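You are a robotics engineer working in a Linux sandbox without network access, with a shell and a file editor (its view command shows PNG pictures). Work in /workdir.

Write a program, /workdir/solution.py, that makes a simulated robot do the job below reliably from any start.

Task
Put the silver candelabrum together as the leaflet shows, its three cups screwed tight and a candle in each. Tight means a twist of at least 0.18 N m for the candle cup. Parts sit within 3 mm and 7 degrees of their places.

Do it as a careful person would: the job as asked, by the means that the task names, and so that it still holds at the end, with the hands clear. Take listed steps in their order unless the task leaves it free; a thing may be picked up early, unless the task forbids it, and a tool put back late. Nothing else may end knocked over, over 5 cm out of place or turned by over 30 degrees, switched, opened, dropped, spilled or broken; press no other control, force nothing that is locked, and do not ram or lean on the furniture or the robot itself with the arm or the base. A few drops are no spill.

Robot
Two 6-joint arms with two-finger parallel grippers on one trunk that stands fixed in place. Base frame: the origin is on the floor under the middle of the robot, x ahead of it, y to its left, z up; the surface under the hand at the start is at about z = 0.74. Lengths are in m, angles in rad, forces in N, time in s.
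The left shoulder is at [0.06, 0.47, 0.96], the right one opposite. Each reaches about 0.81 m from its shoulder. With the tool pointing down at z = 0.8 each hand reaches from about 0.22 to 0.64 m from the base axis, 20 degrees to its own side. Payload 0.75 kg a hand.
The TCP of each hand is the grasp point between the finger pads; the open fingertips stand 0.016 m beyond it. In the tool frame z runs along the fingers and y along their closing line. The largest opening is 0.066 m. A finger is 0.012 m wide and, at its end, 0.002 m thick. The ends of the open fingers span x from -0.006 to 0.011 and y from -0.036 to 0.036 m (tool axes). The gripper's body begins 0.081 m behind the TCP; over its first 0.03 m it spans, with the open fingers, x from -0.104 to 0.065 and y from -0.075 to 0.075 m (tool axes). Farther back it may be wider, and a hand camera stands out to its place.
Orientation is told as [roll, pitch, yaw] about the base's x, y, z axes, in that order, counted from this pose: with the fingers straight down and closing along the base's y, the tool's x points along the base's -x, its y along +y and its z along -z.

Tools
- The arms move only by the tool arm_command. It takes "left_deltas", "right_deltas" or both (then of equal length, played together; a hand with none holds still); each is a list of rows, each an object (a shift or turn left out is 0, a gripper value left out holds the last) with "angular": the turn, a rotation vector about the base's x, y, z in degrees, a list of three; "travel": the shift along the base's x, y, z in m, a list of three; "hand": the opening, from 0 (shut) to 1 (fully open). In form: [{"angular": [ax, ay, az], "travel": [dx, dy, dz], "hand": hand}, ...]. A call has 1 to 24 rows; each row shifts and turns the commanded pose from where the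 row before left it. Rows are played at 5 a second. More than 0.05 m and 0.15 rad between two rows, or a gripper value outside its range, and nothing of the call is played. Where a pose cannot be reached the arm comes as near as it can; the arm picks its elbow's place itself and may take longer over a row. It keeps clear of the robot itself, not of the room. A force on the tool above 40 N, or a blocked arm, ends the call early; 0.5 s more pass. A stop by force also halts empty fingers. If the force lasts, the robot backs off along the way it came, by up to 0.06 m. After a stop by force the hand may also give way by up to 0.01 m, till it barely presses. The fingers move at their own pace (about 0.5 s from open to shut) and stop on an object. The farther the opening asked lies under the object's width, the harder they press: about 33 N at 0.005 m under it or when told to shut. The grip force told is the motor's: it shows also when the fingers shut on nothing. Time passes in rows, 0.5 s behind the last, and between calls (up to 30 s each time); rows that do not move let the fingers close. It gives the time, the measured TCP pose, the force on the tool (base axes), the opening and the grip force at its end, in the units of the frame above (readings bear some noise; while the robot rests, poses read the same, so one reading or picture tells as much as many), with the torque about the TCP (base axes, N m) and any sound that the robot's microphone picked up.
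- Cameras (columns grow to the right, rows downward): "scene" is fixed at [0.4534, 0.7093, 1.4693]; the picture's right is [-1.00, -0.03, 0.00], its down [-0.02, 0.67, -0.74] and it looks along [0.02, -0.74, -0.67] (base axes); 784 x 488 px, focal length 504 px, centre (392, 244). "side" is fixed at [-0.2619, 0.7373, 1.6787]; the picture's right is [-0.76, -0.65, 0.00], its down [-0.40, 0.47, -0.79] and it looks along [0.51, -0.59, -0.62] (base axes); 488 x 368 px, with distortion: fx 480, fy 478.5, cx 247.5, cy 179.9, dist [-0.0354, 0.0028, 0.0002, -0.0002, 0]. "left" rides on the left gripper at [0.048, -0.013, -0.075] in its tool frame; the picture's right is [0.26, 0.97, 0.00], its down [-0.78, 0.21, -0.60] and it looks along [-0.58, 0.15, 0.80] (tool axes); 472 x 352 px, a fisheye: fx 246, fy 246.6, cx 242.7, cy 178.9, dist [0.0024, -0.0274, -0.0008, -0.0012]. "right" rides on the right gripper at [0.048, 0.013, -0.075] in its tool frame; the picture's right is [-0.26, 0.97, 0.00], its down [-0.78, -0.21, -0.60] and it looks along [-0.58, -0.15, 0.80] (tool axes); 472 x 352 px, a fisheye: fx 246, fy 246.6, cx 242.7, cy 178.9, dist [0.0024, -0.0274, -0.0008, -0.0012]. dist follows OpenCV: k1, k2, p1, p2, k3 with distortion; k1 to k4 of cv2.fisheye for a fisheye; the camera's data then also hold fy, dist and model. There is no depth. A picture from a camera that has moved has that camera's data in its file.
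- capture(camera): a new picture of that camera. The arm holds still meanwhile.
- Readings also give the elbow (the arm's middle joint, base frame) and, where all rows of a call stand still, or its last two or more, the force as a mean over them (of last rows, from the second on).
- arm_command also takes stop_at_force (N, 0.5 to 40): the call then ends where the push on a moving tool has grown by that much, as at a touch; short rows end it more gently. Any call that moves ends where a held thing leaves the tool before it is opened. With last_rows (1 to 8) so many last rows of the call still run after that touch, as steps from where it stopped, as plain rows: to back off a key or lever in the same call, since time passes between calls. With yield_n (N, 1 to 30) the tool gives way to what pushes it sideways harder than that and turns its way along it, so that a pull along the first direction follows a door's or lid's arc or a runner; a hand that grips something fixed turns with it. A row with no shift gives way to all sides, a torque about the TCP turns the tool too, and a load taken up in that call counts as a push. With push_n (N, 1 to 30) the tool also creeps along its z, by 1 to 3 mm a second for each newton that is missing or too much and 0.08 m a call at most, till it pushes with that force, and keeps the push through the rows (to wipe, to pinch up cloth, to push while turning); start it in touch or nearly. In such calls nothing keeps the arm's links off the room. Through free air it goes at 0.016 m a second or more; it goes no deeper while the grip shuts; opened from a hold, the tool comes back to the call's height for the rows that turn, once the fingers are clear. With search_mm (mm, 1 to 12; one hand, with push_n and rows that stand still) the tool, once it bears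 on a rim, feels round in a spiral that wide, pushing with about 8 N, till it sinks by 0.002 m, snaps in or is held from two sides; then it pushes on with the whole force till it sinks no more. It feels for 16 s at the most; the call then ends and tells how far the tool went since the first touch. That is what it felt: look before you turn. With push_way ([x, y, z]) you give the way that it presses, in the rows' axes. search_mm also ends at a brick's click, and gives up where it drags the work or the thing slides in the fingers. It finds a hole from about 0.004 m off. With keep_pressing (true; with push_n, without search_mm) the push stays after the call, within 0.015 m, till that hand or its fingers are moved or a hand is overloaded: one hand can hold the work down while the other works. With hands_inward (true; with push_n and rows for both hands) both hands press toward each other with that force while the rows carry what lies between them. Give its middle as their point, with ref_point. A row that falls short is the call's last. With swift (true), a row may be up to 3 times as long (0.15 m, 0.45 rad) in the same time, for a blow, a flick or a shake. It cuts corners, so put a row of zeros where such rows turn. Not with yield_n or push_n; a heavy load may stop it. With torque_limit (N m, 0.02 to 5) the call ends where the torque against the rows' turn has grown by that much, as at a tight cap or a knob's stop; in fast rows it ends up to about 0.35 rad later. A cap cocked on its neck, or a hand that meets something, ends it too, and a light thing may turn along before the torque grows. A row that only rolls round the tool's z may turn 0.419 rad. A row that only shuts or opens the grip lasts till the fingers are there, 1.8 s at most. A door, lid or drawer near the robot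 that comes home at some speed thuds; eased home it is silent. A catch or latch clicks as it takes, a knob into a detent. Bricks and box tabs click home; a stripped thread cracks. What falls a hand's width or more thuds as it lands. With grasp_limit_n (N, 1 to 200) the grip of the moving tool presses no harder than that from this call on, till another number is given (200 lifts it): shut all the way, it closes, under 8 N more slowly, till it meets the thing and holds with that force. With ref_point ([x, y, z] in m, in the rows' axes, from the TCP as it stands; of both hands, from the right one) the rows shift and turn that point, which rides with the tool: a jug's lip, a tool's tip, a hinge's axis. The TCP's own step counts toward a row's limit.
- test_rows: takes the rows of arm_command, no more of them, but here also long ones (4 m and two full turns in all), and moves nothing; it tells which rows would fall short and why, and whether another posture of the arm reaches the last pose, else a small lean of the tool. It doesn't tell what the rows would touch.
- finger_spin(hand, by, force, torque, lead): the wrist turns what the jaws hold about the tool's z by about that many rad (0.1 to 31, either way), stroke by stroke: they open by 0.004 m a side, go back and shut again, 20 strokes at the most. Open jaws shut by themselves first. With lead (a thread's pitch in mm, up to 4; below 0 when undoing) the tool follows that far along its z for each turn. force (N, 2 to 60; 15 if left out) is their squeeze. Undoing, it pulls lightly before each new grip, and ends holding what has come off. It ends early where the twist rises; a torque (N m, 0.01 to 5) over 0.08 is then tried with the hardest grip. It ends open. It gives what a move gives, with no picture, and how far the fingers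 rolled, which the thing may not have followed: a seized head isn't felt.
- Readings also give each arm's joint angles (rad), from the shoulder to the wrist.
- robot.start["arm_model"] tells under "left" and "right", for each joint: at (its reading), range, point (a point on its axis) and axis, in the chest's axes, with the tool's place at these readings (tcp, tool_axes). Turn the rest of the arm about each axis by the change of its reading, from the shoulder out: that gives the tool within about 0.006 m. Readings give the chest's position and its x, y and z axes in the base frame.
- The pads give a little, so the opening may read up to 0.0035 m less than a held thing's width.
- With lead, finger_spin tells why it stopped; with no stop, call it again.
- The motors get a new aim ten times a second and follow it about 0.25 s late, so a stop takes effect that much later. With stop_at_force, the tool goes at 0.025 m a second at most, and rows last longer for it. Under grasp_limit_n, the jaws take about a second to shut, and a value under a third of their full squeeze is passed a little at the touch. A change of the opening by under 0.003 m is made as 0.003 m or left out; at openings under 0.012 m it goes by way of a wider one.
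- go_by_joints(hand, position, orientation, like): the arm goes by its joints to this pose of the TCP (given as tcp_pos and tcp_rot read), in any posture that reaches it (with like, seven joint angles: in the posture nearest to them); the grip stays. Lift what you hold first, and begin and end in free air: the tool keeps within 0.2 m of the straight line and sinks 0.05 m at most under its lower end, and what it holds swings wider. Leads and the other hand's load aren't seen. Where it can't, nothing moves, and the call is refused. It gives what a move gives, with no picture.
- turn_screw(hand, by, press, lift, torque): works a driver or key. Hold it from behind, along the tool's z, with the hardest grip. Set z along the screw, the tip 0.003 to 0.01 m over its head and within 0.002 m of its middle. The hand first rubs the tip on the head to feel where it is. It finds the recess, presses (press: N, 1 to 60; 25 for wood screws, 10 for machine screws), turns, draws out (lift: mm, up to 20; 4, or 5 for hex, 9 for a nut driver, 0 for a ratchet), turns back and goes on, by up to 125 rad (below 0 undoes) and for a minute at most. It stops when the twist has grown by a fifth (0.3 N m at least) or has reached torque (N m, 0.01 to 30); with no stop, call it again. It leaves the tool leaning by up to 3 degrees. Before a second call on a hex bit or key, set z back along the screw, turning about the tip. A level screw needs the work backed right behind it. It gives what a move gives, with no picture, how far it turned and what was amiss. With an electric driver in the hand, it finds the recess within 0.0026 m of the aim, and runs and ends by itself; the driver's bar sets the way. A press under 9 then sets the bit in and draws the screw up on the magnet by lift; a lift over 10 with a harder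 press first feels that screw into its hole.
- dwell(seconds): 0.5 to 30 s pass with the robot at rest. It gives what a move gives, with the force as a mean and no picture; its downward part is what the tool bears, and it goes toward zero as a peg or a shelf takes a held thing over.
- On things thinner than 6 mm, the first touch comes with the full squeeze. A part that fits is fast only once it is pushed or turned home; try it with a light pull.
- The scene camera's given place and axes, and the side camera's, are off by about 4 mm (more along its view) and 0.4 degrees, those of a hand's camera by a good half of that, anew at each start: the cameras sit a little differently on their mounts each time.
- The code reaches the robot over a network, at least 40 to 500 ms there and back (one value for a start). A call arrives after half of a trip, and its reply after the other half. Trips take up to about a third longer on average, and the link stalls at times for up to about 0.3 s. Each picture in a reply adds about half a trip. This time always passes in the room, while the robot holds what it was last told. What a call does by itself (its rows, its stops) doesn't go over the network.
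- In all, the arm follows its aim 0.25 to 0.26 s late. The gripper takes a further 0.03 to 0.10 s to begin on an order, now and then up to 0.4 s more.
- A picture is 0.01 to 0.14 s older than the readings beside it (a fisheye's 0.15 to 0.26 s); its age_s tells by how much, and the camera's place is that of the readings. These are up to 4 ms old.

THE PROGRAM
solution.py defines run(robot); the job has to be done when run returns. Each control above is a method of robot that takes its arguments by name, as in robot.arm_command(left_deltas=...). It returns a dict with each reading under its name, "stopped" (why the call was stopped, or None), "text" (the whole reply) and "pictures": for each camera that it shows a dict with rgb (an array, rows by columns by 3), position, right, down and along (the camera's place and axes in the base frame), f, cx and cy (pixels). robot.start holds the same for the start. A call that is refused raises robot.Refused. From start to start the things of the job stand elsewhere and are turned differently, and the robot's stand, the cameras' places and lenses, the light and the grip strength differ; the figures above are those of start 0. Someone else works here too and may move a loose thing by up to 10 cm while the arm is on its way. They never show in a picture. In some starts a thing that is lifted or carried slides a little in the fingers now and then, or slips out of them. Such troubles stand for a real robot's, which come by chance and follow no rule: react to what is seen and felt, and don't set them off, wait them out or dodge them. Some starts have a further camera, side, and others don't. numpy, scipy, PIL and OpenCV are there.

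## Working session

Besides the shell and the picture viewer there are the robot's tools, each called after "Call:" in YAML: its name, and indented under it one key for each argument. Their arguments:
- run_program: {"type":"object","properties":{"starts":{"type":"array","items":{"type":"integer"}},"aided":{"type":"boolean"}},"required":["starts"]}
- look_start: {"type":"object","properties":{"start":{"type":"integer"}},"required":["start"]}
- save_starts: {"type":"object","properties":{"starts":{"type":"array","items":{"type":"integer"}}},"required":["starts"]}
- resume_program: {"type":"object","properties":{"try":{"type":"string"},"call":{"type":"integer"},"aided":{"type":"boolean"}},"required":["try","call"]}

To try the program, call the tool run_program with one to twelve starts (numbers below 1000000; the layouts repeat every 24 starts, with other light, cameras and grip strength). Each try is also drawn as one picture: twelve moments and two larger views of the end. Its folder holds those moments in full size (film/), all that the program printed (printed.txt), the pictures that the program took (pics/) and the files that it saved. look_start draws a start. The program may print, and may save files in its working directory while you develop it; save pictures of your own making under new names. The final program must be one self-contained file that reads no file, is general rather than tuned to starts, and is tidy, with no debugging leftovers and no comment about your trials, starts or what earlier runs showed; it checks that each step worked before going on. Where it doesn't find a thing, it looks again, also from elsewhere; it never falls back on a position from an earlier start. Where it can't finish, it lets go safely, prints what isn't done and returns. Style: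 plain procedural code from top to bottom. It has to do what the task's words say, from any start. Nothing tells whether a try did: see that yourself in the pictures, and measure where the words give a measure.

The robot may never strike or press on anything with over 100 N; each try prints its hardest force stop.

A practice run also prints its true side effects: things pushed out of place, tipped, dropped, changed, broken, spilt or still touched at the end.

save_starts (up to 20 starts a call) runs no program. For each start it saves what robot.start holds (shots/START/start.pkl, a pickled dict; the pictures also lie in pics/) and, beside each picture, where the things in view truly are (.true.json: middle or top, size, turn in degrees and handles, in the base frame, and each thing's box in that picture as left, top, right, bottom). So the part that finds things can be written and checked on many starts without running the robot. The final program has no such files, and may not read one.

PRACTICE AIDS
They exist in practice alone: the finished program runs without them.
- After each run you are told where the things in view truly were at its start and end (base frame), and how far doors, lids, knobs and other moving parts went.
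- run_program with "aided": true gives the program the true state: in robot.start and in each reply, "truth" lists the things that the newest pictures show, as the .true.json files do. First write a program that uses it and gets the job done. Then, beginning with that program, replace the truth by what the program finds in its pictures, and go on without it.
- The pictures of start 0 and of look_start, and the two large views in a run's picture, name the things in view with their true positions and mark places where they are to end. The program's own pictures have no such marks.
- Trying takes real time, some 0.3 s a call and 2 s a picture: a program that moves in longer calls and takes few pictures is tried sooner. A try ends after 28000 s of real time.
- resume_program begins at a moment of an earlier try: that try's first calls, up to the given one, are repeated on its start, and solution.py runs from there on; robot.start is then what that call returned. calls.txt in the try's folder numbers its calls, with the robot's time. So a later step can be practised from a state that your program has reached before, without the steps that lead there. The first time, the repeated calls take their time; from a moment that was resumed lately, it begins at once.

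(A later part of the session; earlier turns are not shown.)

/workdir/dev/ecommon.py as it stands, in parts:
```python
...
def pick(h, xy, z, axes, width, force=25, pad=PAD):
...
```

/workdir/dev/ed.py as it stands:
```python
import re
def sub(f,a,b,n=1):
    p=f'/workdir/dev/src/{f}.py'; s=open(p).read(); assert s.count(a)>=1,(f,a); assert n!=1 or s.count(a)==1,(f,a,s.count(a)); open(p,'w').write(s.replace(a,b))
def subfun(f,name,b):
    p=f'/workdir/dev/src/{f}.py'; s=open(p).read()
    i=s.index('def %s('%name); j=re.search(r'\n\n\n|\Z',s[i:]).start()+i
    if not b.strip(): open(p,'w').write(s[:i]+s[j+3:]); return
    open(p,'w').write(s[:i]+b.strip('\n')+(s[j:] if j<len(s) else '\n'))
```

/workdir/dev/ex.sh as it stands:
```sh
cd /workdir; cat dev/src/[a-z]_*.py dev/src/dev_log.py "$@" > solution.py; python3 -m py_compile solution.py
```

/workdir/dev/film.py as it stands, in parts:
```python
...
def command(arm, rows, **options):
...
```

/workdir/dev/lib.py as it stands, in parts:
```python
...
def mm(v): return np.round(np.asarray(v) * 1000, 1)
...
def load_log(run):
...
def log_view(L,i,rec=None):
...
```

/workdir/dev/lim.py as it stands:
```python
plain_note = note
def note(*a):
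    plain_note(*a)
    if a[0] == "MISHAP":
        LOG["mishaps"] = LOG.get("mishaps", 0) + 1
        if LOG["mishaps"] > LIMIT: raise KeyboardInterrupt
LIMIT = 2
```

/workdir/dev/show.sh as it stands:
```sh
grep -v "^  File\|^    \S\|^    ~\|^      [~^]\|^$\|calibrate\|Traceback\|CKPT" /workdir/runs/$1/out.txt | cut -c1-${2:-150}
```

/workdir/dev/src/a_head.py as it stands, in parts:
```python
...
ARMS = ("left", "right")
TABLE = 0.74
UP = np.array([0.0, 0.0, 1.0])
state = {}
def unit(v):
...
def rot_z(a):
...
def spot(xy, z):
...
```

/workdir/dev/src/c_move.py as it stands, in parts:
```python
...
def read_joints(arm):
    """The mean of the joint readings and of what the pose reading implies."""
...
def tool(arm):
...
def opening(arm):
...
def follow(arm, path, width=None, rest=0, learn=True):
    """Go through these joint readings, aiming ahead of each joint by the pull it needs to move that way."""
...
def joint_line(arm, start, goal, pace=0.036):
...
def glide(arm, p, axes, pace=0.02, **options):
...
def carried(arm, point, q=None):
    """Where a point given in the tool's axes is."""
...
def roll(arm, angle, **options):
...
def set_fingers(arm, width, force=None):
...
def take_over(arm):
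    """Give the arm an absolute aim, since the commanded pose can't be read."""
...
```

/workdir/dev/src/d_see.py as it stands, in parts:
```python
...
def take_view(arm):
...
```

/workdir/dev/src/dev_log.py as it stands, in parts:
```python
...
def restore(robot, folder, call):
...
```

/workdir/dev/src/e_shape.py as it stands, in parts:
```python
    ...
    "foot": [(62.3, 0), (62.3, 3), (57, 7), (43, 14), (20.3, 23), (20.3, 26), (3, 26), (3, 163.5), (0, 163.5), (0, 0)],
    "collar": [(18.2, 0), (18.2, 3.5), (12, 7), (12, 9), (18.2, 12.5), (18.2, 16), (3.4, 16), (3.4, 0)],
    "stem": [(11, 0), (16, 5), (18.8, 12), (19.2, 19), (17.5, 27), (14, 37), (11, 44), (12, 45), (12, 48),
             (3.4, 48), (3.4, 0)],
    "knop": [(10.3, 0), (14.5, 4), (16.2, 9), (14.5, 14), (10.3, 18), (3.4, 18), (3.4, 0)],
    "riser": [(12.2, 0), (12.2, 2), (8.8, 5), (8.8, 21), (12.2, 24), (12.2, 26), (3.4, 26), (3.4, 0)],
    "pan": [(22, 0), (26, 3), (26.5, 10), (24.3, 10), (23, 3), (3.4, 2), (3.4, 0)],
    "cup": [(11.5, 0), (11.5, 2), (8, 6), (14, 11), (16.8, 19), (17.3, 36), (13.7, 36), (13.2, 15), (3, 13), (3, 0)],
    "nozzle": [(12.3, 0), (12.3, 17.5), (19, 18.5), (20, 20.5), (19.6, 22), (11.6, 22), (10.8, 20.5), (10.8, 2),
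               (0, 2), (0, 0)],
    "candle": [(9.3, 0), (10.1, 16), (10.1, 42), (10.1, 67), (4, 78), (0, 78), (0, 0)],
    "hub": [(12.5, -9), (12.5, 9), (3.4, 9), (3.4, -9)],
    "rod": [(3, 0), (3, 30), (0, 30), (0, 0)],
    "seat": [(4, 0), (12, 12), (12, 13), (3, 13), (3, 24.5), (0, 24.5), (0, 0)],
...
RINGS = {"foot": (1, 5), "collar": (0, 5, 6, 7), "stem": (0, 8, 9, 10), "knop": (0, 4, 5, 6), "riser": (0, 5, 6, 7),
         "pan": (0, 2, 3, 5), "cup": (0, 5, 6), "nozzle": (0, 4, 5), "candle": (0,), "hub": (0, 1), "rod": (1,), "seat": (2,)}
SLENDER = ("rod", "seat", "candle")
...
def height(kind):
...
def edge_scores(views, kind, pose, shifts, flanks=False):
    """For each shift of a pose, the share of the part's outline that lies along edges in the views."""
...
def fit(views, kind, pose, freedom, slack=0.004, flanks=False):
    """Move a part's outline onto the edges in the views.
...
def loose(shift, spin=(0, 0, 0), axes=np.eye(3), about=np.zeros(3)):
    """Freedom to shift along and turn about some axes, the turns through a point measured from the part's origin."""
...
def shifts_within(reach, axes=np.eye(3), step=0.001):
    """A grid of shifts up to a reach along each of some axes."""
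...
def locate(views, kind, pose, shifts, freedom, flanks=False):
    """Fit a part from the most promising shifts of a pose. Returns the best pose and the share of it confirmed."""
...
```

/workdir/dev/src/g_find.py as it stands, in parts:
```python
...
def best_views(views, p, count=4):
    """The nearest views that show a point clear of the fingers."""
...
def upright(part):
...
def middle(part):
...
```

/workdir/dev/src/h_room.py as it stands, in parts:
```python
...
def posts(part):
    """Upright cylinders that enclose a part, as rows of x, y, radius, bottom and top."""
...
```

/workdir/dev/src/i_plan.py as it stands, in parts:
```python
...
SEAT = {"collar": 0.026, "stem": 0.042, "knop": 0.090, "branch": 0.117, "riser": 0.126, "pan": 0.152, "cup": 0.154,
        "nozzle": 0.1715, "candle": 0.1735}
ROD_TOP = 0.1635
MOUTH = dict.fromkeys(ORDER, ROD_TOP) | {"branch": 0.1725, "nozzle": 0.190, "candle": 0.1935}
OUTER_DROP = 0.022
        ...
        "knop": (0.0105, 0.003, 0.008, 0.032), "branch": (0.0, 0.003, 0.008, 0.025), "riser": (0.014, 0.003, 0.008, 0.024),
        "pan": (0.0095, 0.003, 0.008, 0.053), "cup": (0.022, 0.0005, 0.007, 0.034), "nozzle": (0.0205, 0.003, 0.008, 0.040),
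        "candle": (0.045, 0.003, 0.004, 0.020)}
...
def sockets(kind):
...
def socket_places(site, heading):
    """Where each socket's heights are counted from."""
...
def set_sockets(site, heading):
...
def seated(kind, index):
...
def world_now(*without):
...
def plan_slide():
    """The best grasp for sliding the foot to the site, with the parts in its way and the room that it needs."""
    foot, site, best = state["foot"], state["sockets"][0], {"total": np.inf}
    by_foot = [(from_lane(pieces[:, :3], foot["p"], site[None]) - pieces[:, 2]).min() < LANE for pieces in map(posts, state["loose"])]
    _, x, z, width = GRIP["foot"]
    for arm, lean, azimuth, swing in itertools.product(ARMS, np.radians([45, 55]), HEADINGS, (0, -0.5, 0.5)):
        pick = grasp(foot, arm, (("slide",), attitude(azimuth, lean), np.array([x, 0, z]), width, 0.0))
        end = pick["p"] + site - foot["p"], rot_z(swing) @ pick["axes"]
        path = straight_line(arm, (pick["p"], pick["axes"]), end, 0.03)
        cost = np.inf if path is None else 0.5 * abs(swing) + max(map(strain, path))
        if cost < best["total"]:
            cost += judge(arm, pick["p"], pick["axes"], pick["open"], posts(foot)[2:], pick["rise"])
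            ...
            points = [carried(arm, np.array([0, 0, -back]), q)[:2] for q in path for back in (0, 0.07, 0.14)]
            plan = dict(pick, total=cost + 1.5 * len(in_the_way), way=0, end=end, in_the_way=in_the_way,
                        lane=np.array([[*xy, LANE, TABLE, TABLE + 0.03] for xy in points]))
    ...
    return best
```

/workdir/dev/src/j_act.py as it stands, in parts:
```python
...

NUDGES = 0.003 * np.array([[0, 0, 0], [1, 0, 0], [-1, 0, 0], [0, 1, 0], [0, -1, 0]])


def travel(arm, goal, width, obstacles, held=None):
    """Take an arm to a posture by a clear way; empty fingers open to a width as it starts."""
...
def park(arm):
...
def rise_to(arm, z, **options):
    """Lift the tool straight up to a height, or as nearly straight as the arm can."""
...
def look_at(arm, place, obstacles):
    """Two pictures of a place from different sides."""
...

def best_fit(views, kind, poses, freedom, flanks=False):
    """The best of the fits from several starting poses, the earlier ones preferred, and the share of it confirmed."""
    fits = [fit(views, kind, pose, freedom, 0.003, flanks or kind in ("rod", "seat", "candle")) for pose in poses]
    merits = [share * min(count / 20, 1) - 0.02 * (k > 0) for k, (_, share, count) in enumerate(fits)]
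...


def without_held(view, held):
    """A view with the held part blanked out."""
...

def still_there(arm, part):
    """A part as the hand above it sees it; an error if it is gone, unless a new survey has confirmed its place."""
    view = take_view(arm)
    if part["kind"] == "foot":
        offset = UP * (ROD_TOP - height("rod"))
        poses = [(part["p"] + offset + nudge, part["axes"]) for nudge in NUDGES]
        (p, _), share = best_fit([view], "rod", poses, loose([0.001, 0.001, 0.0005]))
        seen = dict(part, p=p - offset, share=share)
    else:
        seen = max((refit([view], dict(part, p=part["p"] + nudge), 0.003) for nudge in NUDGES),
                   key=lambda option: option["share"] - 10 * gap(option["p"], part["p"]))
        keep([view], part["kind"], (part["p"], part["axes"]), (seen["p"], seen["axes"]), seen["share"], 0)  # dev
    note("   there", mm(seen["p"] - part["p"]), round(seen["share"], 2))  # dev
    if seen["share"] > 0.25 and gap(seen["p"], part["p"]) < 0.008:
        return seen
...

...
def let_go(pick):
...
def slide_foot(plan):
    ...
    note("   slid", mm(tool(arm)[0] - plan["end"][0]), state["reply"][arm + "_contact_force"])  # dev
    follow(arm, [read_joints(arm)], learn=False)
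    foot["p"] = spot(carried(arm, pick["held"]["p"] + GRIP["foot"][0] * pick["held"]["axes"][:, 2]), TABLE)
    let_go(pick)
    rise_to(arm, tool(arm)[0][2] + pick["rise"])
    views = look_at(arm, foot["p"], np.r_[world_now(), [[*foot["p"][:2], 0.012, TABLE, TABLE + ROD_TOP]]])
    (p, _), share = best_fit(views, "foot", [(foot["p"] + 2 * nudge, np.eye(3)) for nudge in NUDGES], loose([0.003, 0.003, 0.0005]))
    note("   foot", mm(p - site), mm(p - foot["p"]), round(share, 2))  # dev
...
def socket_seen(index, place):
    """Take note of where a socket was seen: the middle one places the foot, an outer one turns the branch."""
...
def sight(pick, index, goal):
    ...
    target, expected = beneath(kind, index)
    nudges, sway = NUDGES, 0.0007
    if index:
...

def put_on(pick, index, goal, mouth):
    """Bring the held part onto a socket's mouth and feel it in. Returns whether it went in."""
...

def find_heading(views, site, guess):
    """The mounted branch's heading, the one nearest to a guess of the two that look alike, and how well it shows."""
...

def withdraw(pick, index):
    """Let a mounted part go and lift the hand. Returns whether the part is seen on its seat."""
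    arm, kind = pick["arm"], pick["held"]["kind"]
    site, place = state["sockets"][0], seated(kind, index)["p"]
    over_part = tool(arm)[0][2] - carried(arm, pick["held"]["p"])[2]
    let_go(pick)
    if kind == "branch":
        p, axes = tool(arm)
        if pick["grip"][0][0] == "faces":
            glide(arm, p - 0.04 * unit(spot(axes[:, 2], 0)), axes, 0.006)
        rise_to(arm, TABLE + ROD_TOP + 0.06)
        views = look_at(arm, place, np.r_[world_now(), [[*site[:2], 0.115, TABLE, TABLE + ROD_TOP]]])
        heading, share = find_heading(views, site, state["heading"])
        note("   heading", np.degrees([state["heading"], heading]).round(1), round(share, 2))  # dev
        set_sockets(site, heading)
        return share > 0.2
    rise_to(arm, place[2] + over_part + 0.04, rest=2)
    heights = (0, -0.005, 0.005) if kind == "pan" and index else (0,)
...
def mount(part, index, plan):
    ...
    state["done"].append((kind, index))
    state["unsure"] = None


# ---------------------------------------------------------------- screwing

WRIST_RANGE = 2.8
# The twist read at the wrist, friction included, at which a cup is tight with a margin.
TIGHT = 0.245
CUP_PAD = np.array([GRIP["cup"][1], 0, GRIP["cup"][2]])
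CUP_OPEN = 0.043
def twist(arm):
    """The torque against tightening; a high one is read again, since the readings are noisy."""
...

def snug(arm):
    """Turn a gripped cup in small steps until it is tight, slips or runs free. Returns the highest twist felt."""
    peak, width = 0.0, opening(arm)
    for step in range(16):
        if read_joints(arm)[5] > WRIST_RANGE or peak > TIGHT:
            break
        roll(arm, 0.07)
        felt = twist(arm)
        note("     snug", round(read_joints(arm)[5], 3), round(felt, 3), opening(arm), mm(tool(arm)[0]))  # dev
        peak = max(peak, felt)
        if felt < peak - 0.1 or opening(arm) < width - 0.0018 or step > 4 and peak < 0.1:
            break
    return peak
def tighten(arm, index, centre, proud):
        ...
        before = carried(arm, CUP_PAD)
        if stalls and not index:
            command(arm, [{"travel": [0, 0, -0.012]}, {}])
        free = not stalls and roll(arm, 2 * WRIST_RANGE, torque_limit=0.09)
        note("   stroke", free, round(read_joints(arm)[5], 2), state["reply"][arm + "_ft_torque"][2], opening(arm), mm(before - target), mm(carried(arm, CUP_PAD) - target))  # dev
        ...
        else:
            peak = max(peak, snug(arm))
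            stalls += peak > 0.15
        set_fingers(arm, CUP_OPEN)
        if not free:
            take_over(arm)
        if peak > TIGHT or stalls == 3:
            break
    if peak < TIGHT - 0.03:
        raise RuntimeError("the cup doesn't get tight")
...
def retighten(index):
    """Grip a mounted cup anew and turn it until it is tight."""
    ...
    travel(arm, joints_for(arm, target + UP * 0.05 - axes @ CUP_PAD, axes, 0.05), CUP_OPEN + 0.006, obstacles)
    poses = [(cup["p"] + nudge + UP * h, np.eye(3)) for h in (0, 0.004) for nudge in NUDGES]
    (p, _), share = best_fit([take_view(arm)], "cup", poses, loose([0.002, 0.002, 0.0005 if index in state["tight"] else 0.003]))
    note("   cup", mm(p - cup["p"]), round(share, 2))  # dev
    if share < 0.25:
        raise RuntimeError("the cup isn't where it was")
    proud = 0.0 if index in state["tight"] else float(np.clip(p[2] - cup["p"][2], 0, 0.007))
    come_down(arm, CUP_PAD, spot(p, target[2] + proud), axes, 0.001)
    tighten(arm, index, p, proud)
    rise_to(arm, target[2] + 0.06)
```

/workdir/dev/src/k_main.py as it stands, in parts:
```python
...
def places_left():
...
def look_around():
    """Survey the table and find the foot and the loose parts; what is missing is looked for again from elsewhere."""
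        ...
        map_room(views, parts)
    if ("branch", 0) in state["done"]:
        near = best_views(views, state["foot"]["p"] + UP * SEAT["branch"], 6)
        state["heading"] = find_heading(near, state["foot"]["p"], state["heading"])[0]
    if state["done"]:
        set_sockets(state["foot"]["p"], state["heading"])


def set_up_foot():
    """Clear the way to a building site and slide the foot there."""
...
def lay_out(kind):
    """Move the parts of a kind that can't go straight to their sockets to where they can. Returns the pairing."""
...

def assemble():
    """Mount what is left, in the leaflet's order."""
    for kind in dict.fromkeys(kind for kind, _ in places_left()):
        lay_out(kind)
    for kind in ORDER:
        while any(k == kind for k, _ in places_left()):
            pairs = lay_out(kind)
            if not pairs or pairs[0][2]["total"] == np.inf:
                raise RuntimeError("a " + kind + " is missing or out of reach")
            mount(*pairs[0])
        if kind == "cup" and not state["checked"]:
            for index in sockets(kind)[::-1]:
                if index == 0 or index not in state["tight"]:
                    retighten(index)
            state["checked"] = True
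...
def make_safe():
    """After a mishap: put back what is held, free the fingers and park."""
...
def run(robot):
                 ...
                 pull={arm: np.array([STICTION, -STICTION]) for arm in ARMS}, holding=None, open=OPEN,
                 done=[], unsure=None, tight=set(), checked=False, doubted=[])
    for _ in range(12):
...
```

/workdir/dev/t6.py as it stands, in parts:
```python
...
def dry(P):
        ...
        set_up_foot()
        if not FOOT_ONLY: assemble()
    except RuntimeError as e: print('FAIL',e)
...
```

View /workdir/v/a.png

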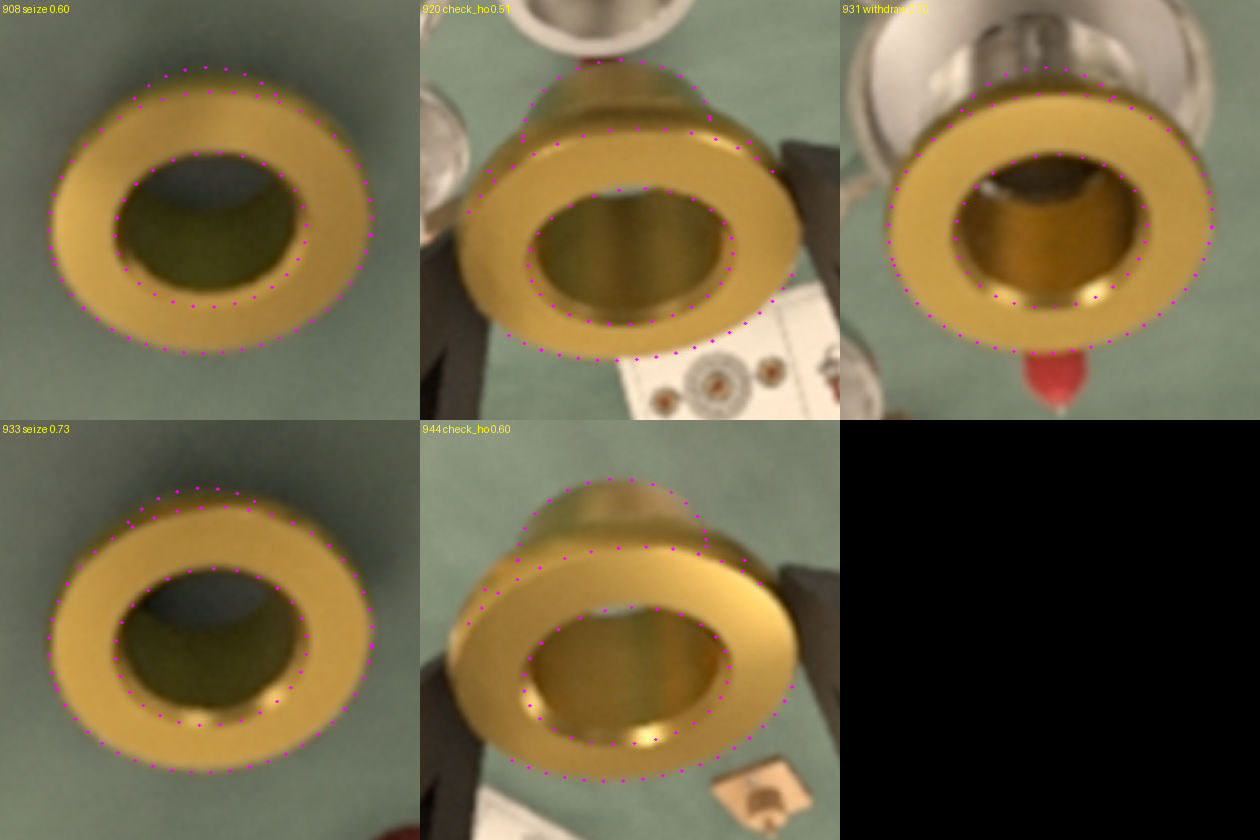

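View /workdir/v/b.png

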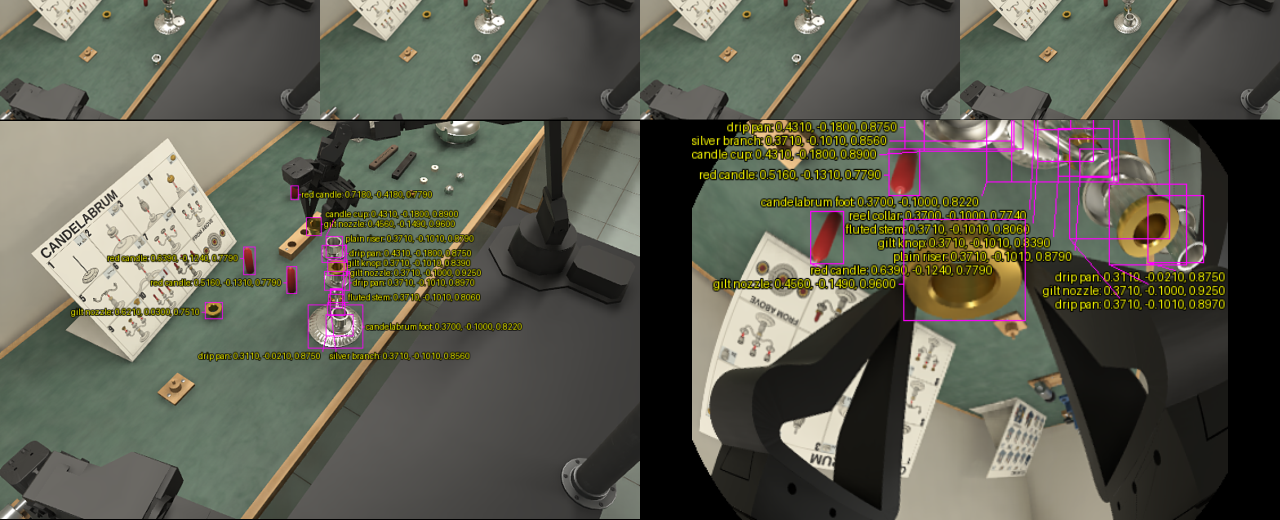

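```bash
cd /workdir; python3 - <<'EOF'
exec(open('/workdir/dev/ed.py').read())
sub('e_shape','"collar": [(18.2, 0), (18.2, 3.5), (12, 7), (12, 9), (18.2, 12.5), (18.2, 16),','"collar": [(17.6, 0), (18.2, 3.5), (12, 7), (12, 9), (18.2, 12.5), (17.6, 16),')
sub('e_shape','"riser": [(12.2, 0), (12.2, 2), (8.8, 5), (8.8, 21), (12.2, 24), (12.2, 26),','"riser": [(11.7, 0), (12.2, 2), (8.8, 5), (8.8, 21), (12.2, 24), (11.7, 26),')
sub('e_shape','"knop": [(10.3, 0), (14.5, 4), (16.2, 9), (14.5, 14), (10.3, 18),','"knop": [(10.2, 0), (14.5, 4), (16.2, 9), (14.5, 14), (10.2, 18),')
sub('e_shape','"rod": [(3, 0), (3, 30), (0, 30), (0, 0)]','"rod": [(3, 0), (3, 29.2), (2.2, 30), (0, 30), (0, 0)]')
sub('e_shape','"rod": (1,)','"rod": (2,)')
sub('e_shape','''"nozzle": [(12.3, 0), (12.3, 17.5), (19, 18.5), (20, 20.5), (19.6, 22), (11.6, 22), (10.8, 20.5), (10.8, 2),
               (0, 2), (0, 0)],''','''"nozzle": [(12.3, 0), (12.3, 16), (19.6, 16), (20, 19), (19.6, 22), (11.7, 22), (10.8, 20.5), (10.8, 0)],''')
sub('i_plan','"nozzle": 0.1715, "candle": 0.1735}','"nozzle": 0.174, "candle": 0.168}')
sub('i_plan','"candle": 0.1935}','"candle": 0.196}')
sub('i_plan','"nozzle": (0.0205,','"nozzle": (0.0195,')
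sub('i_plan','plan = dict(pick, total=cost + 1.5','plan = dict(pick, cost=cost, total=cost + 1.5')
sub('j_act','NUDGES = 0.003 * np.array([[0, 0, 0], [1, 0, 0], [-1, 0, 0], [0, 1, 0], [0, -1, 0]])\n\n\n','')
sub('j_act','freedom, 0.003, flanks or kind in ("rod", "seat", "candle")) for','freedom, 0.003) for')
sub('j_act','def best_fit(views, kind, poses, freedom, flanks=False):','def best_fit(views, kind, poses, freedom):')
subfun('j_act','still_there','''
def still_there(arm, part):
    """A part as the hand above it sees it; an error if it is gone, unless a new survey has confirmed its place."""
    views, kind, offset = [take_view(arm)], part["kind"], 0.0
    if kind == "foot":
        kind, offset = "rod", UP * (ROD_TOP - height("rod"))
    freedom, flanks = resting_freedom(part)
    (p, axes), share = locate(views, kind, (part["p"] + offset, part["axes"]), shifts_within([0.01, 0.01, 0]), freedom, flanks)
    note("   there", mm(p - offset - part["p"]), round(share, 2))  # dev
    if share > (0.3 if upright(part) else 0.22):
        return dict(part, p=p - offset, axes=axes)
    doubt(part["p"], "the " + part["kind"] + " isn't where it was")
    return part
''')
sub('j_act','''def still_there(arm, part):''','''def doubt(place, complaint):
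    """Ask for a new survey, unless the last one was made for this very place and has confirmed it."""
    if not any(np.linalg.norm(place - earlier) < 0.005 for earlier in state["doubted"]):
        state["doubted"].append(place)
        raise RuntimeError(complaint)


def still_there(arm, part):''')
sub('j_act','''    """A part as the hand above it sees it; an error if it is gone, unless a new survey has confirmed its place."""''','''    """A part as the hand above it sees it."""''')
subfun('g_find','refit','''
def resting_freedom(part):
    """How a part on the table is free to differ from its pose, and whether its flanks are needed to tell."""
    if part["kind"] == "branch":
        return loose([0.003, 0.003, 0.002], [0.1, 0.03, 0.03], part["axes"]), True
    if abs(part["axes"][2, 2]) > 0.98:
        return loose([0.003, 0.003, 0.0005]), part["kind"] == "stem" or not upright(part)
    across = unit(np.cross(UP, part["axes"][:, 2]))
    return loose([0.003, 0.003, 0.0007], [0, 0.06, 0.15], np.c_[np.cross(across, UP), across, UP], middle(part) - part["p"]), True


def refit(views, part, slack):
    """Fit a part that rests on the table. Returns it with the share of its outline that the views confirm."""
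    freedom, flanks = resting_freedom(part)
    (p, axes), share, count = fit(views, part["kind"], (part["p"], part["axes"]), freedom, slack, flanks)
    return dict(part, p=p, axes=axes, share=share if count > 15 else 0.0)
''')
sub('j_act','''    (p, _), share = best_fit(views, "foot", [(foot["p"] + 2 * nudge, np.eye(3)) for nudge in NUDGES], loose([0.003, 0.003, 0.0005]))''',
 '''    (p, _), share = locate(views, "foot", (foot["p"], np.eye(3)), shifts_within([0.012, 0.012, 0]), loose([0.003, 0.003, 0.0005]))''')
s=open('/workdir/dev/src/j_act.py').read()
i=s.index('    nudges, sway = NUDGES, 0.0007'); j=s.index('def put_on')
s=s[:i]+'''    tipping = 0.009 if index and kind == "pan" else 0.0
    shifts = shifts_within([0.004, 0.016, tipping] if index else [0.007, 0.007, 0], rot_z(state["heading"]))
    (p, _), share = locate([without_held(view, held) for view in views], target, (expected, np.eye(3)), shifts,
                           loose([0.002, 0.002, 0.002 if tipping else 0.0007]))
    note("   sight", pair, target, mm(p - expected), round(share, 2))  # dev
    if share < 0.22:
        doubt(mouth, "the place for the " + kind + " isn't where it was")
        return mouth
    socket_seen(index, p)
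    return mouth + p - expected


'''+s[j:]
open('/workdir/dev/src/j_act.py','w').write(s)
subfun('j_act','find_heading','''
def find_heading(views):
    """The mounted branch's heading, the one nearest to the last of the two that look alike, and how well it shows."""
    site, guess = state["sockets"][0], state["heading"]
    ends = [index for index in (1, 2) if ("pan", index) in state["done"]]
    if not ends:
        swings = sorted(np.radians(np.arange(-90, 90, 4)), key=abs)
        poses = [(site + UP * SEAT["branch"], rot_z(guess + swing)) for swing in swings]
        (_, axes), share = best_fit(views, "branch", poses, loose([0.0007] * 3, [0.005, 0.02, 0.04], rot_z(guess)))
        return np.arctan2(axes[1, 0], axes[0, 0]), share
    headings, scores = guess + np.radians(np.arange(-90, 90)), 0.0
    play = shifts_within([0.004, 0, 0 if 0 in state["tight"] else 0.008], step=0.002)
    for index in ends:
        shifts = np.concatenate([socket_places(site, h)[index] - state["sockets"][index] + play @ rot_z(h).T for h in headings])
        scores += edge_scores(views, "pan", (seated("pan", index)["p"], np.eye(3)), shifts).reshape(len(headings), -1).max(1)
    note("   pans", np.round(np.sort(scores / len(ends))[[-1, -10, 90]], 2))  # dev
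    return headings[scores.argmax()], (scores.max() - np.median(scores)) / len(ends)


def look_at_branch(arm):
    """Find out where the branch points. Returns how well it shows."""
    site = state["sockets"][0]
    top = max([site[2] + ROD_TOP] + [posts(seated(*place))[:, 4].max() for place in state["done"]])
    rise_to(arm, top + 0.06)
    heading, share = find_heading(look_at(arm, site + UP * SEAT["branch"], np.r_[world_now(), [[*site[:2], 0.13, TABLE, top]]]))
    note("   heading", np.degrees([state["heading"], heading]).round(1), round(share, 2))  # dev
    set_sockets(site, heading)
    return share


def on_seat(views, kind, index):
    """Whether the views show a part on its seat. A screwed cup may have taken its socket along."""
    place = seated(kind, index)["p"]
    reach = [0.012, 0.012, 0] if kind == "cup" else [0.007, 0.007, 0.008] if kind == "pan" and index else [0.004, 0.004, 0]
    (p, _), share = locate(views, kind, (place, np.eye(3)), shifts_within(reach), loose([0.001, 0.001, 0.002]))
    note("   seated", mm(p - place), round(share, 2))  # dev
    if share > 0.25 and kind == "cup":
        socket_seen(index, p)
    return share > 0.25
''')
subfun('j_act','withdraw','''
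def withdraw(pick, index):
    """Let a mounted part go and lift the hand. Returns whether the part is seen on its seat."""
    arm, kind = pick["arm"], pick["held"]["kind"]
    part = seated(kind, index)
    over_part = tool(arm)[0][2] - carried(arm, pick["held"]["p"])[2]
    let_go(pick)
    if kind == "branch":
        p, axes = tool(arm)
        if pick["grip"][0][0] == "faces" and not glide(arm, p - 0.04 * unit(spot(axes[:, 2], 0)), axes, 0.006):
            follow(arm, joint_line(arm, read_joints(arm), backed_off(arm, 0.04), 0.006))
        return look_at_branch(arm) > 0.22
    rise_to(arm, part["p"][2] + over_part + 0.04, rest=2)
    seen = on_seat([take_view(arm)], kind, index)
    rise_to(arm, max(part["p"][2] + height(kind), state["sockets"][index][2] + ROD_TOP) + 0.04)
    return seen or on_seat(look_at(arm, middle(part), np.r_[world_now(), posts(part)]), kind, index)
''')
sub('j_act','''        if pick["grip"][0][0] == "faces" and not glide(arm, p - 0.04 * unit(spot(axes[:, 2], 0)), axes, 0.006):
            follow(arm, joint_line(arm, read_joints(arm), backed_off(arm, 0.04), 0.006))
''','''        if pick["grip"][0][0] == "faces" and not glide(arm, p - 0.04 * unit(spot(axes[:, 2], 0)), axes, 0.006):
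            command(arm, [{"travel": (-0.008 * unit(spot(axes[:, 2], 0))).tolist()}] * 5)
''')
sub('j_act','''    state["unsure"] = None


# ---''','''    state["unsure"] = None
    if (kind, index) == ("cup", 0):
        look_at_branch(pick["arm"])


# ---''')
sub('j_act','TIGHT = 0.245','TIGHT = 0.29')
subfun('j_act','snug','''
def snug(arm):
    """Turn a gripped cup in small steps until it is tight, slips or runs free. Returns the highest twist felt."""
    felt, width = [0.0], opening(arm)
    while read_joints(arm)[5] < WRIST_RANGE and felt[-1] < TIGHT and opening(arm) > width - 0.0018:
        roll(arm, 0.07)
        felt.append(twist(arm))
        note("     snug", round(read_joints(arm)[5], 3), round(felt[-1], 3), opening(arm), mm(tool(arm)[0]))  # dev
        if felt[-1] < max(felt) - 0.1 or len(felt) > 5 and max(felt[-4:]) < max(felt[:-4]) + 0.02:
            break
    return max(felt)
''')
sub('j_act','''        if stalls and not index:
            command(arm, [{"travel": [0, 0, -0.012]}, {}])
        free =''','''        free =''')
sub('j_act','''        else:
            peak = max(peak, snug(arm))''','''        else:
            if not index:
                command(arm, [{"travel": [0, 0, -0.009 if stalls else -0.005]}] * 2)
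            peak = max(peak, snug(arm))''')
sub('j_act','''        set_fingers(arm, CUP_OPEN)
        if not free:
            take_over(arm)
''','''            follow(arm, [read_joints(arm)], learn=False)
        set_fingers(arm, CUP_OPEN)
        if not free:
            take_over(arm)
''')
sub('j_act','if peak < TIGHT - 0.03:','if peak < TIGHT - 0.06:')
sub('j_act','''    poses = [(cup["p"] + nudge + UP * h, np.eye(3)) for h in (0, 0.004) for nudge in NUDGES]
    (p, _), share = best_fit([take_view(arm)], "cup", poses, loose([0.002, 0.002, 0.0005 if index in state["tight"] else 0.003]))
''','''    (p, _), share = locate([take_view(arm)], "cup", (cup["p"] + UP * 0.003, np.eye(3)), shifts_within([0.008, 0.008, 0.003]),
                           loose([0.002] * 3))
''')
sub('j_act','''    proud = 0.0 if index in state["tight"] else float(np.clip(p[2] - cup["p"][2], 0, 0.007))''','''    proud = float(np.clip(p[2] - cup["p"][2], 0, 0.007))''')
sub('j_act','''    rise_to(arm, target[2] + 0.06)''','''    look_at_branch(arm)''')
sub('k_main','''        near = best_views(views, state["foot"]["p"] + UP * SEAT["branch"], 6)
        state["heading"] = find_heading(near, state["foot"]["p"], state["heading"])[0]
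    if state["done"]:
        set_sockets(state["foot"]["p"], state["heading"])
''','''        set_sockets(state["foot"]["p"], find_heading(best_views(views, state["foot"]["p"] + UP * SEAT["branch"], 6))[0])
''')
sub('k_main','''    if ("branch", 0) in state["done"]:''','''    if state["done"]:
        set_sockets(state["foot"]["p"], state["heading"])
    if ("branch", 0) in state["done"]:''')
subfun('k_main','assemble','''
def assemble():
    """Mount what is left, in the leaflet's order."""
    for index in sockets("cup"):
        if ("cup", index) in state["done"] and index not in state["tight"]:
            retighten(index)
    for kind in dict.fromkeys(kind for kind, _ in places_left()):
        lay_out(kind)
    for kind, _ in places_left():
        pairs = lay_out(kind)
        if not pairs or pairs[0][2]["total"] == np.inf:
            raise RuntimeError("a " + kind + " is missing or out of reach")
        mount(*pairs[0])
''')
sub('k_main','checked=False, ','')
EOF
grep -n "NUDGES\|refit(" dev/src/*.py; python3 -m pyflakes --version 2>/dev/null; python3 - <<'EOF'
exec(open('/workdir/dev/lib.py').read())
import time
def keep(*a): pass
L=load_log('024_start37')
for a,b in ((430,506),(586,659)):
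    V=[log_view(L,i) for i,v in enumerate(L['views']) if a<v['call']<=b]
    state['done']=[('pan',1),('pan',2)]; state['tight']={0}; set_sockets(np.array([.3652,-.095]),np.radians(-10)); t=time.time()
    h,s=find_heading(best_views(V,state['sockets'][0]+UP*.117,6)); print(np.degrees(h),s,time.time()-t)
EOF
cat > dev/e22.py <<'EOF'
def main(robot):
    restore(robot, "024_start37", 906)
    state.pop("checked")
    look_at_branch("right")
    run_on(robot)
def run_on(robot):
    for _ in range(3):
        try:
            if _: make_safe(); look_around()
            if not state["done"]: set_up_foot()
            assemble()
            for arm in ARMS: park(arm)
            return
        except RuntimeError: note("MISHAP", traceback.format_exc())
EOF
echo "LIMIT = 0" > dev/lim0.py; grep CKPT runs/024_start37/out.txt | tail -3; bash dev/ex.sh dev/lim.py dev/lim0.py dev/e22.py
```

```text
dev/src/g_find.py:135:def refit(views, part, slack):
dev/src/g_find.py:160:                        part = refit(near, refit(near, part, 0.005), 0.003)
   pans [0.41 0.24 0.07]
-32.0 0.33887038205322306 0.29694294929504395
   pans [0.38 0.24 0.07]
-34.0 0.3128717657029181 0.24208617210388184
1568.3  885 CKPT cpu 145
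1600.5  906 CKPT cpu 146
1642.3  931 CKPT cpu 147
```

```bash
cd /workdir; bash dev/ex.sh dev/lim.py; cat > dev/lint.py <<'EOF'
import ast,builtins,sys
src=open(sys.argv[1] if len(sys.argv)>1 else '/workdir/solution.py').read(); t=ast.parse(src)
defined=set(dir(builtins)); used=set()
for n in ast.walk(t):
    if isinstance(n,(ast.FunctionDef,ast.ClassDef)): defined.add(n.name)
    elif isinstance(n,ast.arg): defined.add(n.arg)
    elif isinstance(n,ast.alias): defined.add((n.asname or n.name).split('.')[0])
    elif isinstance(n,ast.ExceptHandler) and n.name: defined.add(n.name)
    elif isinstance(n,ast.Name): (used if isinstance(n.ctx,ast.Load) else defined).add(n.id)
print('undefined',used-defined)
top={n.name for n in t.body if isinstance(n,ast.FunctionDef)}|{x.id for n in t.body if isinstance(n,ast.Assign) for x in n.targets if isinstance(x,ast.Name)}
print('unused',top-used)
import symtable
def walk(s):
    for c in s.get_children():
        for y in c.get_symbols():
            if y.is_global() and y.is_referenced() and y.get_name() not in G: print('global?',c.get_name(),y.get_name())
        walk(c)
S=symtable.symtable(src,'s','exec'); G={y.get_name() for y in S.get_symbols() if y.is_assigned() or y.is_imported()}|set(dir(builtins)); walk(S)
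EOF
python3 dev/lint.py
```

```text
undefined set()
unused {'real_run', 'restore'}
```

Call:
run_program:
  starts: [50,30]

```text
start 50: the program ran to its end; ended at 2199 s after 1135 calls; force stops 0; side effects: none; picture: runs/025_start50/film.png
truly, at the start (base frame, m): candelabrum foot middle [0.551, 0.002, 0.822], turned -67.0 degrees; reel collar middle [0.316, 0.016, 0.748], turned -160.0 degrees; fluted stem middle [0.348, 0.206, 0.764], turned 148.0 degrees; gilt knop middle [0.661, 0.122, 0.749], turned -152.0 degrees; silver branch middle [0.487, 0.28, 0.754], turned 107.0 degrees; plain riser middle [0.461, -0.188, 0.753], turned -177.0 degrees; drip pan middle [0.385, -0.51, 0.745], turned -38.0 degrees; gilt nozzle middle [0.41, 0.042, 0.751], turned -35.0 degrees; red candle middle [0.691, -0.402, 0.779], turned -111.0 degrees; drip pan middle [0.477, -0.472, 0.745], turned 143.0 degrees; gilt nozzle middle [0.703, -0.301, 0.751], turned 70.0 degrees; red candle middle [0.405, -0.396, 0.779], turned 91.0 degrees; drip pan middle [0.356, -0.13, 0.745], turned 163.0 degrees; gilt nozzle middle [0.334, -0.349, 0.751], turned 159.0 degrees; red candle middle [0.38, -0.261, 0.779], turned -71.0 degrees; candle cup middle [0.53, -0.146, 0.758], turned 168.0 degrees
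truly, at the end (base frame, m): candelabrum foot middle [0.394, -0.087, 0.822], turned 8.0 degrees; reel collar middle [0.394, -0.088, 0.774], turned -163.0 degrees; fluted stem middle [0.394, -0.088, 0.806], turned 11.0 degrees; gilt knop middle [0.394, -0.088, 0.839], turned -176.0 degrees; silver branch middle [0.394, -0.088, 0.856], turned -32.0 degrees; plain riser middle [0.394, -0.088, 0.879], turned 85.0 degrees; drip pan middle [0.309, -0.036, 0.875], turned -116.0 degrees; gilt nozzle middle [0.308, -0.035, 0.903], turned 11.0 degrees; red candle middle [0.479, -0.141, 0.924], turned -5.0 degrees; drip pan middle [0.393, -0.088, 0.897], turned 155.0 degrees; gilt nozzle middle [0.479, -0.141, 0.903], turned 162.0 degrees; red candle middle [0.393, -0.088, 0.946], turned 0.0 degrees; drip pan middle [0.479, -0.141, 0.875], turned -102.0 degrees; gilt nozzle middle [0.393, -0.088, 0.925], turned -20.0 degrees; red candle middle [0.308, -0.036, 0.924], turned -147.0 degrees; candle cup middle [0.309, -0.035, 0.89], turned 4.0 degrees
Starting over: the cup isn't on its thread
Starting over: the cup isn't where it was

start 30: the program ran to its end; ended at 1980 s after 990 calls; force stops 0; side effects: none; picture: runs/025_start30/film.png
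truly, at the start (base frame, m): candelabrum foot middle [0.446, 0.085, 0.822], turned -56.0 degrees; reel collar middle [0.394, 0.547, 0.748], turned 27.0 degrees; fluted stem middle [0.33, 0.271, 0.764], turned -76.0 degrees; gilt knop middle [0.44, 0.256, 0.749], turned -129.0 degrees; silver branch middle [0.53, 0.404, 0.762], turned 89.0 degrees; plain riser middle [0.308, 0.397, 0.753], turned -127.0 degrees; drip pan middle [0.591, 0.024, 0.745], turned 140.0 degrees; gilt nozzle middle [0.307, 0.153, 0.751], turned -59.0 degrees; red candle middle [0.581, 0.148, 0.779], turned -153.0 degrees; drip pan middle [0.345, -0.34, 0.745], turned 72.0 degrees; gilt nozzle middle [0.475, -0.047, 0.751], turned 123.0 degrees; red candle middle [0.678, -0.202, 0.779], turned 166.0 degrees; drip pan middle [0.539, -0.353, 0.745], turned -42.0 degrees; gilt nozzle middle [0.431, -0.244, 0.751], turned -149.0 degrees; red candle middle [0.537, -0.061, 0.779], turned -156.0 degrees; candle cup middle [0.69, -0.254, 0.758], turned -176.0 degrees
truly, at the end (base frame, m): candelabrum foot middle [0.364, -0.057, 0.822], turned -59.0 degrees; reel collar middle [0.364, -0.057, 0.774], turned 157.0 degrees; fluted stem middle [0.365, -0.057, 0.806], turned 68.0 degrees; gilt knop middle [0.364, -0.058, 0.839], turned 78.0 degrees; silver branch middle [0.364, -0.058, 0.856], turned -68.0 degrees; plain riser middle [0.364, -0.058, 0.879], turned 4.0 degrees; drip pan middle [0.327, 0.035, 0.875], turned -166.0 degrees; gilt nozzle middle [0.328, 0.035, 0.903], turned 62.0 degrees; red candle middle [0.591, 0.1, 0.75], turned -168.0 degrees; drip pan middle [0.364, -0.058, 0.897], turned -99.0 degrees; gilt nozzle middle [0.364, -0.058, 0.925], turned -179.0 degrees; red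 candle middle [0.363, -0.058, 0.946], turned 166.0 degrees; drip pan middle [0.4, -0.15, 0.875], turned -34.0 degrees; gilt nozzle middle [0.401, -0.15, 0.903], turned 150.0 degrees; red candle middle [0.537, -0.061, 0.779], turned -156.0 degrees; candle cup middle [0.401, -0.151, 0.89], turned 162.0 degrees
Starting over: the branch isn't to be seen on its seat
Starting over: a candle is missing or out of reach
Starting over: a candle is missing or out of reach
CRASH
```

```bash
cd /workdir; bash dev/show.sh 025_start50 130 | grep -v "there\|down\|gripped\|slid [0-9]\|hold\|feel 0.0" | cut -c1-135 | awk '!/stroke True/ || ++n%3==0' | head -150
```

```text
 144.2   76 found [('riser', [458.2, -188.8], 1.0, 0.87), ('cup', [527.3, -147.2], 1.0, 0.78), ('cup', [584.9, -214.5], 1.0, 0.79)
 144.2   76 site [370. -80. 740.] 135.0 right
 144.2   76 take pan [ 353.8 -130.5  739.9] right ('full', 0) 0.5
 204.2   93 take foot [548.4   0.5 740. ] right ('slide',) 2.3
 223.8  101    slid [-0.8 -0.  -1.9] [7.3, 12.0, -6.7]
 236.8  108    foot [ 3.8 -1.6 -0.1] [ 4.6 -1.4 -0.1] 0.59
 236.8  108 take cup [ 527.3 -147.2  740.1] right ('full', 20) 0.3
 274.5  124 take collar [313.   15.1 739.7] right ('full', 35) 0.6
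 308.6  140    sight (-3, 3) rod [ 0.1  0.4 -0. ] 0.42
 330.4  153    seated [-0.8  0.4 -0.1] 0.69
 333.8  154 take stem [345.1 204.3 740.1] left ('full', 35) 0.2
 370.0  169    sight (-3, 3) rod [ 0.  -0.4  0.1] 0.54
 395.2  184    seated [-0.4  0.8 -0. ] 0.74
 398.4  185 take knop [658.3 120.4 740. ] left ('full', 35) 2.4
 424.3  199    sight (-3, 3) rod [-0.3  0.4 -0. ] 0.49
 443.4  211    seated [ 0.6 -0.6 -0.2] 0.48
 445.9  212 take branch [485.4 278.5 753.8] left ('faces', -90, 20, 90) 0.7
 478.4  227    sight (-1, 4) rod [-0.1 -1.4  0.7] 0.53
 514.7  245    heading [-45.  -43.7] 0.48
 514.7  245 take riser [ 458.2 -188.8  739.9] right ('full', 45) 1.5
 556.5  262    sight (-3, 3) rod [0.3 1.4 0. ] 0.43
 574.4  275    seated [-0.8 -0.5 -0.1] 0.67
 576.3  276 take pan [ 473.9 -472.7  740. ] right ('full', 0) 0.6
 606.6  291    sight (-3, 3) riser [-0.6 -0.8 -0.1] 0.68
 618.9  299    seated [ 0.3 -0.6 -0.8] 0.56
 618.9  299 take pan [ 490.1 -279.9  740. ] right ('full', 0) 0.5
 652.9  315    sight (-3, 3) seat [ 0.3  0.5 -0.1] 0.71
 665.9  323    slid -2.3 0.0 [-0.8 -0.7]
 669.5  326    seated [ 0.8 -1.5 -3.7] 0.53
 669.5  326 take pan [ 382.3 -511.   739.5] right ('full', 20) 0.8
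 700.2  342    sight (-3, 3) seat [0.9 0.1 7.2] 0.37
 717.2  353    seated [-0.8  0.1 -0.3] 0.44
 717.2  353 take cup [ 584.9 -214.5  739.9] right ('full', 0) 1.8
 751.5  368    sight (-3, 3) pan [ 0.6 -0.  -0.8] 0.48
 763.5  377    rim [ 1.  -0.2 -3.2]
 780.1  385    started [ 0.9 -1.4 -2.1] 0.12 0.0316
 823.7  405    stroke True 2.8 0.05 0.0319 [-0.6  0.3 -0.8] [-0.5  0.8 -0.8]
 860.0  421 right 14 {'torque_limit': 0.09} stopped in row 14 (right hand): the torque grew by the amount asked; the commanded pos
 860.0  421    stroke False 2.74 -0.29 0.0316 [ 0.4  0.4 -0.1] [-0.5  0.8 -2. ]
 862.1  425      snug 2.767 0.263 0.0316 [372.2 -80.1 922.6]
 865.7  429      snug 2.836 0.27 0.0319 [372.4 -79.8 923. ]
 881.8  438    stroke False -2.79 0.01 0.0325 [-0.4  0.1  0.1] [-0.4  0.1  0.1]
 883.9  440      snug -2.737 0.19 0.0325 [373.1 -79.6 923.2]
 884.9  441      snug -2.659 0.09 0.0322 [374.3 -79.4 922.4]
 885.9  442      snug -2.594 0.11 0.0319 [375.1 -79.3 922. ]
 886.9  445      snug -2.532 0.243 0.0316 [375.3 -79.3 921.9]
 890.4  448      snug -2.461 0.26 0.0316 [375.6 -79.5 921.8]
 893.9  451      snug -2.395 0.267 0.0316 [375.6 -79.6 921.4]
 897.4  455      snug -2.327 0.28 0.0316 [375.9 -79.6 921.3]
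 902.2  457      snug -2.248 0.225 0.0313 [377.2 -80.1 921.2]
 904.5  458      snug -2.171 0.04 0.0307 [377.7 -80.8 920.9]
 915.9  468    stroke False -2.79 -0.01 0.0325 [-0.1  0.8  1.2] [-0.1  0.8  1.2]
 918.1  473      snug -2.745 0.265 0.0322 [372.8 -79.6 924.9]
 922.9  477      snug -2.673 0.268 0.0322 [373.5 -79.1 924.3]
 927.7  478      snug -2.6 0.19 0.0319 [374.3 -79.3 924.5]
 928.6  480      snug -2.534 0.205 0.0316 [375.7 -80.  924.4]
 930.9  484      snug -2.471 0.3 0.0313 [376.2 -80.  924.5]
 941.4  490    seated [-1.9  1.6 -0.2] 0.43
 952.8  496    pans [0.52 0.28 0.08]
 952.8  496    heading [-43.7 -50.7] 0.44
 952.8  496 take cup [ 484.1 -381.9  740. ] right ('full', 0) 0.3
 977.8  509    sight (-3, 3) pan [ 0.  -0.3 -0.4] 0.43
 989.0  517    rim [ 1.2 -0.5 -1.4]
1004.3  524    started [-0.1 -1.5 -1.6] 0.1 0.0322
1015.8  529    stroke True 2.8 0.06 0.0319 [-0.2 -0.2  2.2] [0.3 0.7 2.7]
1058.0  549    stroke True 2.81 0.02 0.0319 [ 0.5 -1.   0.6] [-1.2 -0.8  0.5]
1084.1  563 right 14 {'torque_limit': 0.09} stopped in row 14 (right hand): the torque grew by the amount asked; the commanded pos
1084.1  563    stroke False 2.3 0.11 0.0295 [-0.4 -1.1  0.5] [-3.7  3.8  0.5]
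1085.1  564      snug 2.322 0.2 0.0282 [ 430.9 -155.9  903.3]
1086.1  565      snug 2.394 0.18 0.0279 [ 431.1 -156.2  903.3]
1087.1  567      snug 2.458 0.24 0.0273 [ 431.5 -156.7  903.4]
RuntimeError: the cup isn't on its thread
1242.8  649 found [('cup', [539.5, -559.5], 1.0, 0.71), ('nozzle', [331.4, -349.9], 1.0, 0.79), ('candle', [687.9, -403.7], 1.0, 0
1382.7  717 found [('nozzle', [331.5, -350.0], 1.0, 0.83), ('nozzle', [407.3, 40.5], 1.0, 0.81), ('cup', [539.5, -559.6], 1.0, 0.7
1527.2  785 found [('nozzle', [407.3, 40.5], 1.0, 0.81), ('nozzle', [331.5, -349.9], 1.0, 0.81), ('cup', [539.6, -559.7], 1.0, 0.6
1527.2  785    pans [0.36 0.2  0.08]
1527.2  785 retighten 1 right
1557.9  788    cup [-0.4 -0.4  0.3] 0.23
RuntimeError: the cup isn't where it was
1700.0  862 found [('cup', [539.4, -560.0], 1.0, 0.78), ('nozzle', [331.6, -349.7], 1.0, 0.81), ('nozzle', [407.7, 40.6], 1.0, 0.7
1700.0  862    pans [0.42 0.2  0.09]
1700.0  862 retighten 1 right
1716.2  865    cup [-0.  0. -1.] 0.34
1727.9  874 right 14 {'torque_limit': 0.09} stopped in row 2 (right hand): the torque grew by the amount asked; the commanded pose
1727.9  874    stroke False -2.7 -0.31 0.0316 [ 0.3 -0.   0.5] [0.2 0.  0.4]
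1728.8  877      snug -2.692 0.263 0.0316 [ 480.  -140.1  901.2]
1732.4  881      snug -2.623 0.26 0.0316 [ 480.1 -140.3  901.4]
1737.2  885      snug -2.553 0.33 0.0316 [ 480.6 -140.1  901.1]
1754.1  893    pans [0.49 0.26 0.08]
1754.1  893    heading [-30.8 -30.8] 0.41
1754.1  893 take cup [ 539.4 -560.   740.6] right ('full', 0) 0.2
1785.4  907    sight (-3, 3) pan [ 0.4 -1.4 -0.9] 0.47
1800.3  919    rim [-0.2  0.7 -0.9]
1814.2  925    started [ 1.  -0.5 -1.5] 0.06 0.0316
1839.2  936    stroke True 2.8 0.03 0.0316 [-0.8 -0.3 -0.2] [-0.7 -0.1 -1.3]
1877.1  953    stroke True 2.81 0.01 0.0319 [-1.5 -0.3  0.6] [-0.4  0.6  0.6]
1888.0  958 right 14 {'torque_limit': 0.09} stopped in row 14 (right hand): the torque grew by the amount asked; the commanded pos
1888.0  958    stroke False 2.31 -0.14 0.0322 [-0.7  0.4 -1.7] [-0.2  0.  -2.4]
1889.0  962      snug 2.322 0.445 0.0319 [306.7 -38.2 900.6]
1899.7  968    seated [-1.7  2.4 -0.2] 0.75
1901.4  969 take nozzle [ 331.6 -349.7  739.3] right ('full', 0) 1.2
1930.8  983    sight (-3, 3) cup [-3.7  0.4 -0.2] 0.41
1942.6  991    seated [ 0.6 -1.  -0.3] 0.56
1942.6  991 take nozzle [ 699.7 -301.3  739.4] right ('full', 35) 1.3
1975.7 1008    sight (-3, 3) cup [-1.1 -1.7  0.3] 0.65
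1989.6 1018    seated [ 0.3  0.3 -0.6] 0.69
1989.6 1018 take nozzle [407.7  40.6 739.6] left ('full', 20) 0.3
2021.8 1034    sight (-3, 3) cup [ 0.5 -1.2  0.3] 0.57
2035.7 1044    seated [ 1.3 -0.7 -0.9] 0.86
2035.7 1044 take candle [ 402.5 -396.8  740.2] right ('full', 20) 0.3
2075.3 1062    sight (-3, 3) nozzle [ 0.3 -0.4 -0. ] 0.52
2089.6 1072    slid -0.9 0.0 [0.1 0.2]
2093.2 1075    seated [-1.1  0.1 -1. ] 0.52
2095.1 1076 take candle [ 687.8 -403.6  740.3] right ('full', 35) 0.5
2126.0 1093    sight (-3, 3) nozzle [-0.5 -0.8  0. ] 0.57
2143.0 1105    seated [ 0.   0.7 -1.2] 0.52
2145.0 1106 take candle [ 377.  -261.8  740.2] right ('full', 20) 0.3
2173.6 1120    sight (-3, 3) nozzle [-1.   0.4 -0.2] 0.66
2191.3 1133    seated [-1.2 -0.2 -1.4] 0.52
2198.9 1135 END 17 {0, 1, 2} cpu 149
```

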